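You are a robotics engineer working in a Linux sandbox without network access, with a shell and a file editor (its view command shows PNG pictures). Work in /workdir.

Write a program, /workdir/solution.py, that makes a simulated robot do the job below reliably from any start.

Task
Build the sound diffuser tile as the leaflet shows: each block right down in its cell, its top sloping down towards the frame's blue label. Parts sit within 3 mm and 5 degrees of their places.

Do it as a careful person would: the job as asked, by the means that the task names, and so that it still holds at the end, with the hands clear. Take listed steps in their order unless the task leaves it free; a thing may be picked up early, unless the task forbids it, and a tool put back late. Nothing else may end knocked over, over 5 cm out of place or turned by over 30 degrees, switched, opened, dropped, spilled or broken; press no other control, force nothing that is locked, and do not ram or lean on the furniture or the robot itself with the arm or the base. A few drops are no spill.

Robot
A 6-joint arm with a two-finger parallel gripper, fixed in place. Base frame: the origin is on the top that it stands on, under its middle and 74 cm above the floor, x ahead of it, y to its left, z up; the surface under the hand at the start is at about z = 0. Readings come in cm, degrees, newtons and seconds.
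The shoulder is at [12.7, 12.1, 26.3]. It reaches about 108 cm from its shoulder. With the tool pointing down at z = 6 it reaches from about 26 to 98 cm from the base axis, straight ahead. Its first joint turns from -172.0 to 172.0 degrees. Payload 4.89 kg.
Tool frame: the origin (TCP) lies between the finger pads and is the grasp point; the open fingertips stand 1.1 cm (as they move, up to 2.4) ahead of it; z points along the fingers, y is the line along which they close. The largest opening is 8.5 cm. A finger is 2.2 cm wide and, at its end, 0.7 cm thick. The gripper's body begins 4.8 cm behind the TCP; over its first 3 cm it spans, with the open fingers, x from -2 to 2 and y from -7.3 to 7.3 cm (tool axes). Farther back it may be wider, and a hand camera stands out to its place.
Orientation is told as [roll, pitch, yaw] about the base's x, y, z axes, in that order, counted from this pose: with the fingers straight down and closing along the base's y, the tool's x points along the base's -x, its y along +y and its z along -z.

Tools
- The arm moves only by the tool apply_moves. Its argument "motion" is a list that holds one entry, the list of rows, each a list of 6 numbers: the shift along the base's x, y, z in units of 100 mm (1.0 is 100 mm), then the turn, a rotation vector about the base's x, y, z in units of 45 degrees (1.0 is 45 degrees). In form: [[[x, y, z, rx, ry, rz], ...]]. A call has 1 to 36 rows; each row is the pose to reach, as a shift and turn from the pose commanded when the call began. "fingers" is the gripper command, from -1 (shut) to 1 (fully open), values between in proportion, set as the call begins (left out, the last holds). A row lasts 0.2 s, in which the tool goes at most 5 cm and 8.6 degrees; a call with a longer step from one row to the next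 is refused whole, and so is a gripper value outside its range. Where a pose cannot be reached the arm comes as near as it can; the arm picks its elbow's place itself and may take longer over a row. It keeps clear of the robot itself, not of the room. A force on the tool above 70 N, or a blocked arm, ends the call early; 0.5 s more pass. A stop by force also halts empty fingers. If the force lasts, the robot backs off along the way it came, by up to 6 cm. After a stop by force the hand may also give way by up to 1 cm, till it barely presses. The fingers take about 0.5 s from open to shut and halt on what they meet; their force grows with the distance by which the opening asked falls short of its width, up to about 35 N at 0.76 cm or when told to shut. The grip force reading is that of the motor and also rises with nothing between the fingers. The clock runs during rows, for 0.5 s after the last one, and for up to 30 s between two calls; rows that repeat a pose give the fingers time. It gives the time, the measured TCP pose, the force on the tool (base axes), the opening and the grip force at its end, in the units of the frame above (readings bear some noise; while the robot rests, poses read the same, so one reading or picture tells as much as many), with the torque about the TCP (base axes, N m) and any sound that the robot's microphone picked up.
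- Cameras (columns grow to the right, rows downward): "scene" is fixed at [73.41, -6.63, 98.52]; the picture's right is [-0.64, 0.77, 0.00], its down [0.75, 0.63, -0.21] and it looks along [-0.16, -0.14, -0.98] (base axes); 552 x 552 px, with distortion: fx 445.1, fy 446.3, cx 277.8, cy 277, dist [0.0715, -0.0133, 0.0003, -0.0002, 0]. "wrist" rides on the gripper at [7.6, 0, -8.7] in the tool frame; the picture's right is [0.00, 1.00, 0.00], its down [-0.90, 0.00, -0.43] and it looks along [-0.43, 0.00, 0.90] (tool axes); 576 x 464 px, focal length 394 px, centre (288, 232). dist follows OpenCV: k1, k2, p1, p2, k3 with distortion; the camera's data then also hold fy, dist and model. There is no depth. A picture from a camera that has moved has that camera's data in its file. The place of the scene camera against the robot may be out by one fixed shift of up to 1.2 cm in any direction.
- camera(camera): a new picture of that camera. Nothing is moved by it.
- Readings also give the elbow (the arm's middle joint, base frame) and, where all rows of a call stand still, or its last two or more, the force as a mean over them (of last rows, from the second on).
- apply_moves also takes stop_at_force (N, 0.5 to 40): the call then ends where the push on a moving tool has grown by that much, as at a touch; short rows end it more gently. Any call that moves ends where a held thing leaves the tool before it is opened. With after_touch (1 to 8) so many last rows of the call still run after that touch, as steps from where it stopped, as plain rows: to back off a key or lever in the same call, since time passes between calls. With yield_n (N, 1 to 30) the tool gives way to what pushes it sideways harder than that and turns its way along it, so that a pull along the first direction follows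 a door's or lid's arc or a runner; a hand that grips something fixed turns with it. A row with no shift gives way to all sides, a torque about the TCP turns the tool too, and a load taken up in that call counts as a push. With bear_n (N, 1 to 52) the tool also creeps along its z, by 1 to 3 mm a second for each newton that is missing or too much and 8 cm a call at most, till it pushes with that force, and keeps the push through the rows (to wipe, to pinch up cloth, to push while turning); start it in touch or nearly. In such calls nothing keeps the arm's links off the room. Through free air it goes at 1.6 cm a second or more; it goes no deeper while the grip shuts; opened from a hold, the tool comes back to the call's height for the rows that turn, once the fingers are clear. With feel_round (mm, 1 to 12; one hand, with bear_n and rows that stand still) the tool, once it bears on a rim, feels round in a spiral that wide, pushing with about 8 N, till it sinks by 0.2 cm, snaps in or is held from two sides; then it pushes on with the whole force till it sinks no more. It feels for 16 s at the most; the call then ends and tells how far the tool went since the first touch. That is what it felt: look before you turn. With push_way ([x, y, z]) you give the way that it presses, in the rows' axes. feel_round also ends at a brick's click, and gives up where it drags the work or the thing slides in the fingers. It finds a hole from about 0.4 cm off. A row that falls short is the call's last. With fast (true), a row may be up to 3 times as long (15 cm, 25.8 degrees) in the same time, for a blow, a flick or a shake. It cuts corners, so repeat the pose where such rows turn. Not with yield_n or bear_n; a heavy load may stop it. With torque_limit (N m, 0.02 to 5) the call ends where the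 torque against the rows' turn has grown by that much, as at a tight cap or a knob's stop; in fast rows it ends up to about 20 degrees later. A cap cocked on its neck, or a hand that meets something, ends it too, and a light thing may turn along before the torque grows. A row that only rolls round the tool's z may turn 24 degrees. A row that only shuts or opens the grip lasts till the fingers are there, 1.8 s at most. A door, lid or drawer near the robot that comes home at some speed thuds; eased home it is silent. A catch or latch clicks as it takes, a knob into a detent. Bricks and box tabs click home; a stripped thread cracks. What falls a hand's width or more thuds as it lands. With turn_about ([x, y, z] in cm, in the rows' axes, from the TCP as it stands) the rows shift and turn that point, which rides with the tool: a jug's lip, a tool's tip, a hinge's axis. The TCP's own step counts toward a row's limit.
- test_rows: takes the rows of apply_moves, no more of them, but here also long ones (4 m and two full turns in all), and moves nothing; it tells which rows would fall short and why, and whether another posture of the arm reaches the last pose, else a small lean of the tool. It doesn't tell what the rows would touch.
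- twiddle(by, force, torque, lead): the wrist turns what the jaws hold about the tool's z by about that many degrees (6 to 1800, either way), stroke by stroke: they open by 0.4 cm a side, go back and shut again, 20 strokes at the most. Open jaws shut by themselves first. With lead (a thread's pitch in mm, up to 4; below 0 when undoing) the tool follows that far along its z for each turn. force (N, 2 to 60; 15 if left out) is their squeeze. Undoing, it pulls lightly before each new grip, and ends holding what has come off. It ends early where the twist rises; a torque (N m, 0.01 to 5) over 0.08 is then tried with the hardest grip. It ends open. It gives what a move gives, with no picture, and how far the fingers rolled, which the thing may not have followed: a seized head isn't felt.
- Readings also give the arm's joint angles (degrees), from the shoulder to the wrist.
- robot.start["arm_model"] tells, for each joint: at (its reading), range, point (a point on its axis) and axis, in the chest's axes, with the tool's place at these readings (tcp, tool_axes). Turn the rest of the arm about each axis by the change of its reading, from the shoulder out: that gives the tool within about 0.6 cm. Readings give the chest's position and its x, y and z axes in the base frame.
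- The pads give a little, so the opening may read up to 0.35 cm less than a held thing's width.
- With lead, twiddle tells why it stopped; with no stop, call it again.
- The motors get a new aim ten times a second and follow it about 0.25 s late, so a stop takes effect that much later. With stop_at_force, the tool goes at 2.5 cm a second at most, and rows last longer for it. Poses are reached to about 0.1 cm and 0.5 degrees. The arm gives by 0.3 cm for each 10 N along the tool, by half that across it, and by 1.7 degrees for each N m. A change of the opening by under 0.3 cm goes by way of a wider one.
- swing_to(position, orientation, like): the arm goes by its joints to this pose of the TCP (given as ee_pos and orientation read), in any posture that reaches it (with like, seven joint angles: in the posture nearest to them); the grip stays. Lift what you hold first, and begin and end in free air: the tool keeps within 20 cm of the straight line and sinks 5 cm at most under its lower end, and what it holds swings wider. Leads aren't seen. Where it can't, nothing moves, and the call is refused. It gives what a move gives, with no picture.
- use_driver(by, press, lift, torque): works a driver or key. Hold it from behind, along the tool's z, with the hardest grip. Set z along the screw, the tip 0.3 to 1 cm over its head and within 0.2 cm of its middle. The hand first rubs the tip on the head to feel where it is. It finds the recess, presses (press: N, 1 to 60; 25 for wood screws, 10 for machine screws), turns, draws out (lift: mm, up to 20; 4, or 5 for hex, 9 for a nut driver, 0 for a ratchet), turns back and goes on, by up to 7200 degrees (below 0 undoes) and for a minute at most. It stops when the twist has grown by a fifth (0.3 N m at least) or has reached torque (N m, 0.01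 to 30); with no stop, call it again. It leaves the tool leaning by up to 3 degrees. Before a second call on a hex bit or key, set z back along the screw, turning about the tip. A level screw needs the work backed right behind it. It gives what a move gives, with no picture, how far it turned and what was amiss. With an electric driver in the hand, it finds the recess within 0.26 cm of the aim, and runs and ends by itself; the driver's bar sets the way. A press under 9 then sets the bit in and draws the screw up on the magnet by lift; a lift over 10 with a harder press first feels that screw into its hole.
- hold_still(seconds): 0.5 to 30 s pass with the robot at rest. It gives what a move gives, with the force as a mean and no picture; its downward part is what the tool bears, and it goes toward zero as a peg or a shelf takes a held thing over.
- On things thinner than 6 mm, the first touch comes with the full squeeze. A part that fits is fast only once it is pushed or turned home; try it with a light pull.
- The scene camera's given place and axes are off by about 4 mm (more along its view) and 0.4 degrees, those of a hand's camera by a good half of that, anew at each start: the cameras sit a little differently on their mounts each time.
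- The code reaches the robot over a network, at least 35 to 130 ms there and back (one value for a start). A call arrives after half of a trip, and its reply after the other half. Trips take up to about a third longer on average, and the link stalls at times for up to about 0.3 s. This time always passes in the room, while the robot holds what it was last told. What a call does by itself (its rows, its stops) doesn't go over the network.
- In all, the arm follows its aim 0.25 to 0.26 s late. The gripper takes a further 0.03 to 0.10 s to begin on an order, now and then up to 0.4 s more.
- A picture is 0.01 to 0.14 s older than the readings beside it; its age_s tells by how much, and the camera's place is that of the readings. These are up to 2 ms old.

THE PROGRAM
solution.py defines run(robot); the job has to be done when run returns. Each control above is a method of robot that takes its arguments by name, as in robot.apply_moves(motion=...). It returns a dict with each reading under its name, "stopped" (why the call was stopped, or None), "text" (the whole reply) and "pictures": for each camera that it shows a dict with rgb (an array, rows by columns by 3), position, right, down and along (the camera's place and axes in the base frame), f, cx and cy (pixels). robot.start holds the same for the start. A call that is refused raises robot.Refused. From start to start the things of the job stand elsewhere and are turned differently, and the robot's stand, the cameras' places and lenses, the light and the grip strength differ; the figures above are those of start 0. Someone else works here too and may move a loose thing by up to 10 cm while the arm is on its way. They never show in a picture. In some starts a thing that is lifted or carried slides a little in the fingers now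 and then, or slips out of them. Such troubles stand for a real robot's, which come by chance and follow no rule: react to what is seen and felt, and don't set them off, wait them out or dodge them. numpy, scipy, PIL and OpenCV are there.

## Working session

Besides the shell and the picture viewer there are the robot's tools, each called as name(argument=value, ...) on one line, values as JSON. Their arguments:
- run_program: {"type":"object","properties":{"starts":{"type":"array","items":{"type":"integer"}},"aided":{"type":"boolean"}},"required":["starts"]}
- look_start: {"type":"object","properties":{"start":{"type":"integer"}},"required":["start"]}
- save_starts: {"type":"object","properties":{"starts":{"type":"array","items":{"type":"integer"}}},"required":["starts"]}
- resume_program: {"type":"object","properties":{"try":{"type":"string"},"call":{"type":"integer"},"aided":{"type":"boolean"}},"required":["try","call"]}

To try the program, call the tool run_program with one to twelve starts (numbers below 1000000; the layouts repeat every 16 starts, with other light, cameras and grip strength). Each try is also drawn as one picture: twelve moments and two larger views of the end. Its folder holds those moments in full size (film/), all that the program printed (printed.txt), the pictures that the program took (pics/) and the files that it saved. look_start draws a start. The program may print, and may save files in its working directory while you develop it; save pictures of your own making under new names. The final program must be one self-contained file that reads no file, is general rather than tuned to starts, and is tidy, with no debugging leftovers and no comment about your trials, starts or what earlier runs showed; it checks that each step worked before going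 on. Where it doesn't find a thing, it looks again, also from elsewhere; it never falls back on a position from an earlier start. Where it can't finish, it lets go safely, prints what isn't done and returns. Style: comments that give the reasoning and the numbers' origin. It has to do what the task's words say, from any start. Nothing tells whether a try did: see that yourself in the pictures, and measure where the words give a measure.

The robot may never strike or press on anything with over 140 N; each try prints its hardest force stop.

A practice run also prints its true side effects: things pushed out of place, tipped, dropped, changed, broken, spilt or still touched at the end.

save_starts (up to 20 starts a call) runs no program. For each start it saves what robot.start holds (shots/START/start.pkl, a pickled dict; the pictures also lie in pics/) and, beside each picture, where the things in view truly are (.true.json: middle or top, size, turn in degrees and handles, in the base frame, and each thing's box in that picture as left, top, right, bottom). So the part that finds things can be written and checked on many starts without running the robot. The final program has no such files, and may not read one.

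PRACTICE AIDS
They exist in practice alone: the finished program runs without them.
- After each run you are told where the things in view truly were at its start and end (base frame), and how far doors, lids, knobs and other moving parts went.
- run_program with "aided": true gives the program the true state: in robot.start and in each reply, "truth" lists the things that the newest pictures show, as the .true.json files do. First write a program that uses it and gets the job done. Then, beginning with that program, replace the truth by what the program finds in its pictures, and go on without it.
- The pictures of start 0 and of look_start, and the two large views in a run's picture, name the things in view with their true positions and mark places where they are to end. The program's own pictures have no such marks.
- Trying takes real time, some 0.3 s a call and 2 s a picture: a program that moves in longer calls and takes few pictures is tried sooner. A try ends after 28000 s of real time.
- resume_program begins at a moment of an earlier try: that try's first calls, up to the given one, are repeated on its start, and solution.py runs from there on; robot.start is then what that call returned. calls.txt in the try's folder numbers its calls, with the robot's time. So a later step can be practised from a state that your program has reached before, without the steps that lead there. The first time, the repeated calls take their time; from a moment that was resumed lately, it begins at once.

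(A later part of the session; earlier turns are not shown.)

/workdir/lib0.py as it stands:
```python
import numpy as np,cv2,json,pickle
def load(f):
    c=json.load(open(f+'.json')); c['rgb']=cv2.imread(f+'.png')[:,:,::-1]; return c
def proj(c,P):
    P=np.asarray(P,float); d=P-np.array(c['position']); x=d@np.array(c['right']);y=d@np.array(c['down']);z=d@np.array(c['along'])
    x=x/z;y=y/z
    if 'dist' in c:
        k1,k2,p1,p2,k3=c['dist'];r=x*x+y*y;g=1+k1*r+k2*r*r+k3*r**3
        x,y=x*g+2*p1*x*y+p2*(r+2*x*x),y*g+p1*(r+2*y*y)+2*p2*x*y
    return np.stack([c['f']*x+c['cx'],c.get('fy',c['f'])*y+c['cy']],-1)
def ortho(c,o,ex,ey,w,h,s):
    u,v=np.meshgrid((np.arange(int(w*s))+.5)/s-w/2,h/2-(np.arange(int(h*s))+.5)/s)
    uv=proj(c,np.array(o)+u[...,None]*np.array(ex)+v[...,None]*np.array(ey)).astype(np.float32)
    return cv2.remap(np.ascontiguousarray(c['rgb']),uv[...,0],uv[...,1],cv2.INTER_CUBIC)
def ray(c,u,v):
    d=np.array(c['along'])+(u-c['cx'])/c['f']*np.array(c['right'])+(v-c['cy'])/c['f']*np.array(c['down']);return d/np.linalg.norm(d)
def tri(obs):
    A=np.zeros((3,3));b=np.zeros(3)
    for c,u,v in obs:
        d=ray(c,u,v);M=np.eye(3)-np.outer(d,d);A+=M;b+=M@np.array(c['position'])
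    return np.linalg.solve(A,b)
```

View /workdir/v/a.png

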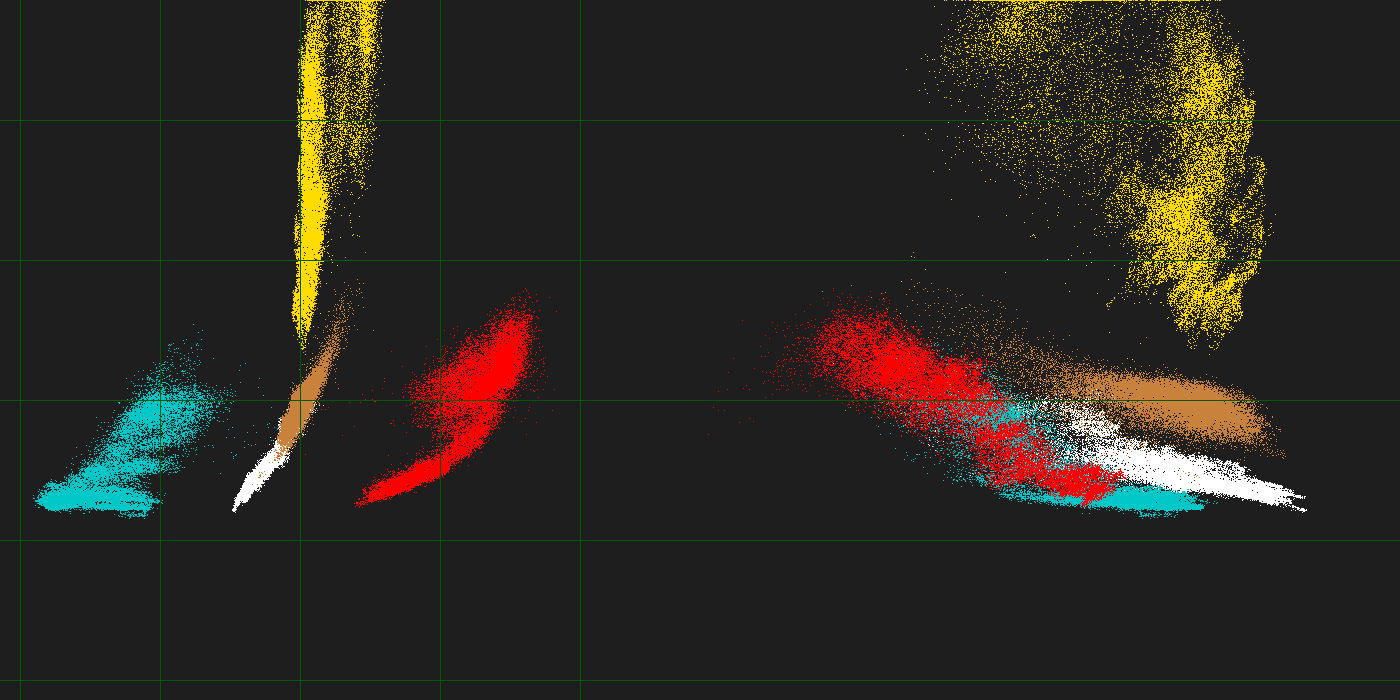

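```bash
cd /workdir; cat > t4.py <<'E'
from lib0 import *
def grid(o,w,h,s,step=5):
    o=o.copy()
    for k in range(-40,41,step):
        x=int((k+w/2)*s);y=int((h/2-k)*s)
        c=(255,0,255) if k==0 else (0,160,255)
        cv2.line(o,(x,0),(x,o.shape[0]),c,1); cv2.line(o,(0,y),(o.shape[1],y),c,1)
    return o
t=np.radians(55); out=[]
for f,ce,yaw in (('shots/8/pics/000_scene',[47.5,-57.5,20.3],-178),('runs/003_start5/pics/004_wrist',[58,-57.4,20.3],180),('shots/10/pics/000_scene',[59,-57.3,20.3],178),('runs/004_start3/pics/003_wrist',[-2.2,-71.5,20.3],135)):
    a=np.radians(yaw);ex=np.array([np.cos(a),np.sin(a),0]);ey=np.array([-np.sin(a),np.cos(a),0]); up=ey*np.cos(t)+np.array([0,0,np.sin(t)])
    out.append(grid(ortho(load(f),np.array(ce)-ey*.5,ex,up,48,40,14),48,40,14))
cv2.imwrite('v/a.png',np.vstack([np.hstack(out[:2]),np.hstack(out[2:])])[:,:,::-1])
a=cv2.imread('shots/13/pics/000_scene.png')[200:420,0:280]; b=cv2.imread('runs/004_start0/pics/033_wrist.png')[200:420,150:430]
cv2.imwrite('v/b.png',cv2.resize(np.hstack([a,b]),None,fx=2.4,fy=2.4,interpolation=cv2.INTER_CUBIC))
E
python t4.py
```

```text
(no output)
```

View /workdir/v/a.png

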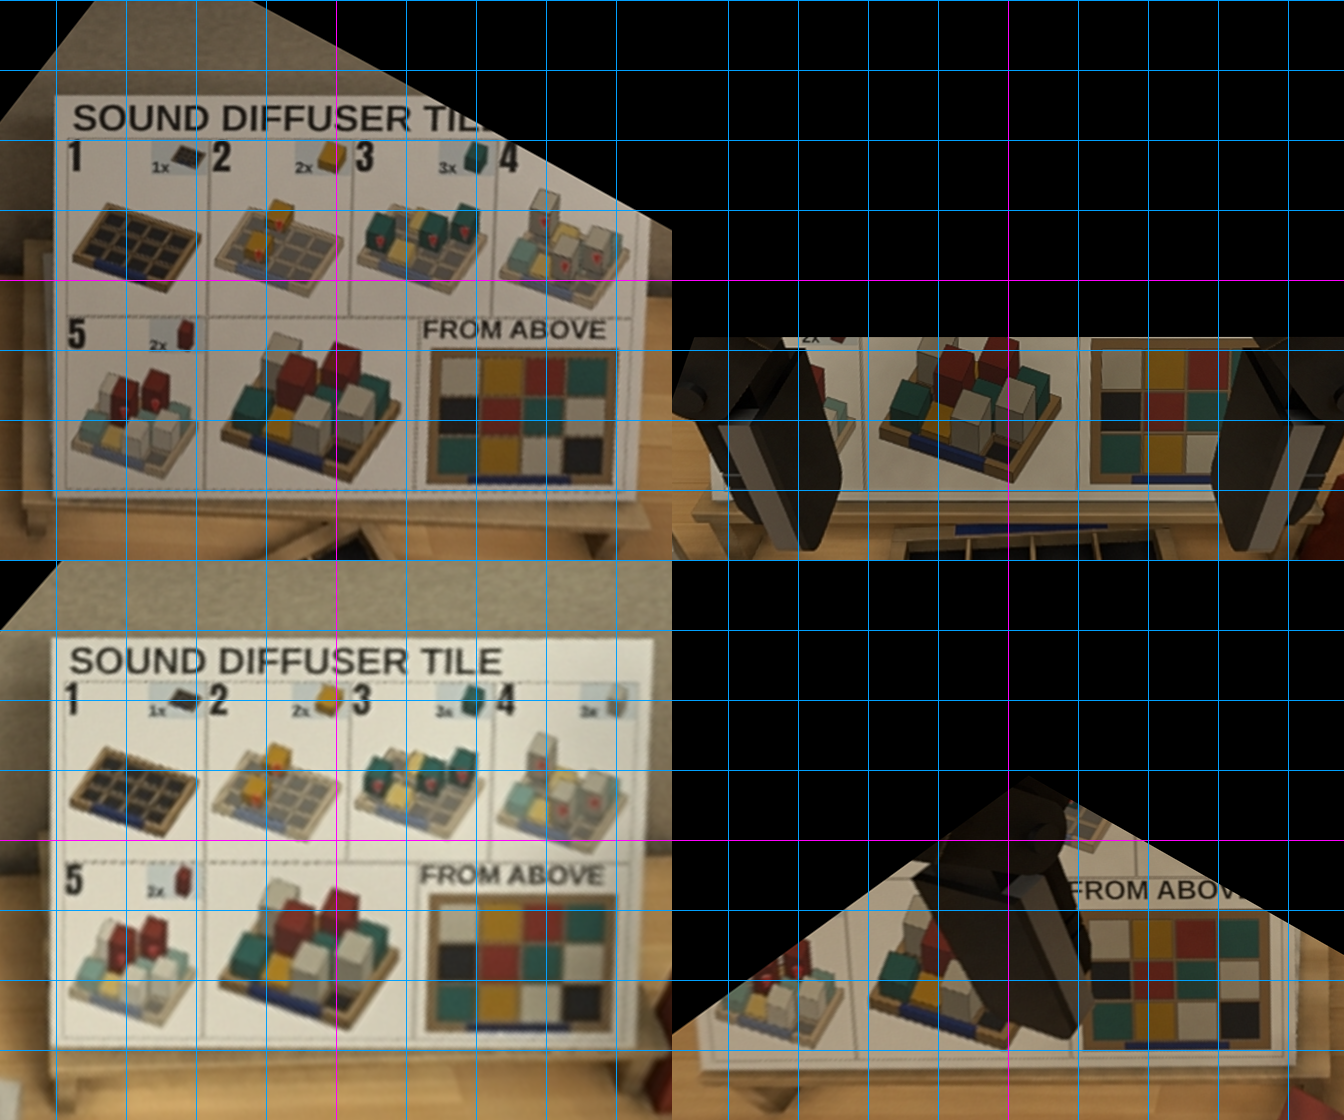

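View /workdir/v/b.png

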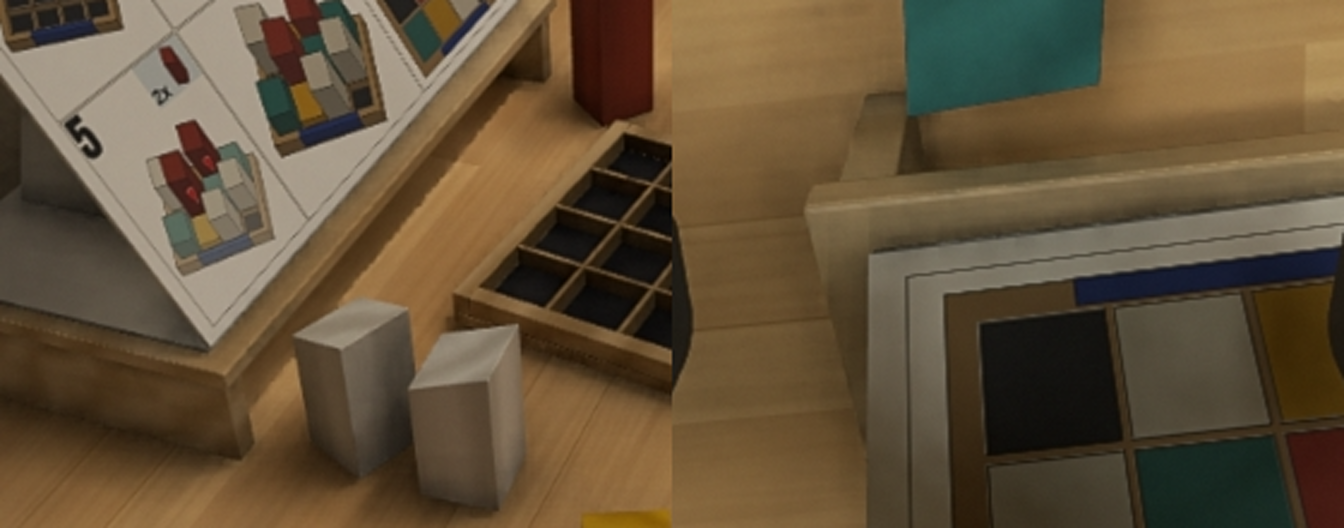

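```bash
cd /workdir; cat > t5.py <<'E'
from lib0 import *
np.set_printoptions(precision=2,suppress=True,linewidth=200)
P='runs/003_start5/pics/'
for n,(a,b) in (('004',(300,345)),('007',(315,380)),('012',(280,350))):
    c=load(P+n+'_wrist'); g=c['rgb'][:,292:300].astype(float).mean(1); d=np.linalg.norm(g[2:]-g[:-2],axis=1)
    pk=[i+1.5 for i in range(a,b) if d[i]>8 and d[i]>=d[i-1] and d[i]>d[i+1]]
    out=[]
    for v in pk:
        r=ray(c,296,v); out.append((v,round(c['position'][1]+r[1]/r[2]*(7-c['position'][2]),2)))
    print(n,c['position'],out)
# sheet plane: search tilt and offset by photo-consistency
def sheet(c,ce,yaw,t,off,s=6):
    a=np.radians(yaw);ex=np.array([np.cos(a),np.sin(a),0]);ey=np.array([-np.sin(a),np.cos(a),0]); up=ey*np.cos(t)+np.array([0,0,np.sin(t)])
    o=np.array([ce[0],ce[1],7.0])+ey*off+up*15
    return ortho(c,o,ex,up,48,36,s)
V=[('shots/8/pics/000_scene',[47.5,-57.5],-178),('shots/10/pics/000_scene',[59,-57.3],178),('shots/12/pics/000_scene',[53,-57.4],180),('shots/13/pics/000_scene',[58.4,-58.3],-179),('shots/9/pics/000_scene',[58.4,-57.4],-179),('shots/4/pics/000_scene',[57.6,-41.2],-87),('shots/5/pics/000_scene',[58,-57.4],180)]
C=[load(v[0]) for v in V]; best=[]
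for t in range(50,70):
  for off in np.arange(-11,-8,.25):
    I=[cv2.GaussianBlur(sheet(c,v[1],v[2],np.radians(t),off)[25:195,130:265,1].astype(np.float32),(0,0),2) for c,v in zip(C,V)]
    I=np.array([((i-i.mean())/i.std()).ravel() for i in I]); best.append(((I@I.T).mean()/I.shape[1],t,off))
best.sort(reverse=True); print(best[:5]); _,t,off=best[0]
I=np.median([sheet(c,v[1],v[2],np.radians(t),off,20) for c,v in zip(C,V)],axis=0).astype(np.uint8).copy()
for k in range(-40,41,5):
    x=int((k+24)*20);y=int((33-k)*20); c=(255,0,255) if k==0 else (0,160,255)
    cv2.line(I,(x,0),(x,720),c,1); cv2.line(I,(0,y),(960,y),c,1)
cv2.imwrite('v/a.png',I[:,:,::-1])
out=[]
for s in (5,7,10,15):
    c=load(f'shots/{s}/pics/000_scene'); o=ortho(c,[0,-8,10.05],[1,0,0],[0,1,0],48,48,7.5).copy()
    for k in range(-30,31,5):
        cv2.line(o,(int((k+24)*7.5),0),(int((k+24)*7.5),450),(0,255,0) if k==0 else (0,90,0),1)
        y=int((16-k)*7.5); cv2.line(o,(0,y),(450,y),(0,255,0) if k==0 else (0,90,0),1)
    out.append(np.clip((o/255.)**.6*255,0,255).astype(np.uint8))
cv2.imwrite('v/b.png',np.hstack(out)[:,:,::-1])
E
python t5.py
```

```text
004 [56.05, -22.36, 38.57] [(303.5, np.float64(-45.29)), (305.5, np.float64(-45.52)), (311.5, np.float64(-46.24)), (316.5, np.float64(-46.85)), (319.5, np.float64(-47.22)), (325.5, np.float64(-47.97)), (327.5, np.float64(-48.22)), (333.5, np.float64(-48.99)), (335.5, np.float64(-49.25))]
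007 [56.05, -30.44, 26.61] [(324.5, np.float64(-46.08)), (333.5, np.float64(-46.79)), (337.5, np.float64(-47.1)), (345.5, np.float64(-47.75)), (347.5, np.float64(-47.92)), (350.5, np.float64(-48.16)), (360.5, np.float64(-49.0)), (362.5, np.float64(-49.18))]
012 [56.07, -27.92, 19.53] [(293.5, np.float64(-45.51)), (307.5, np.float64(-46.86)), (310.5, np.float64(-47.17)), (318.5, np.float64(-48.01)), (323.5, np.float64(-48.56)), (335.5, np.float64(-49.96)), (337.5, np.float64(-50.21))]
[(np.float32(0.6238971), 67, np.float64(-9.0)), (np.float32(0.62346005), 68, np.float64(-8.75)), (np.float32(0.62342936), 66, np.float64(-9.25)), (np.float32(0.6230547), 67, np.float64(-8.75)), (np.float32(0.6229614), 66, np.float64(-9.0))]
```

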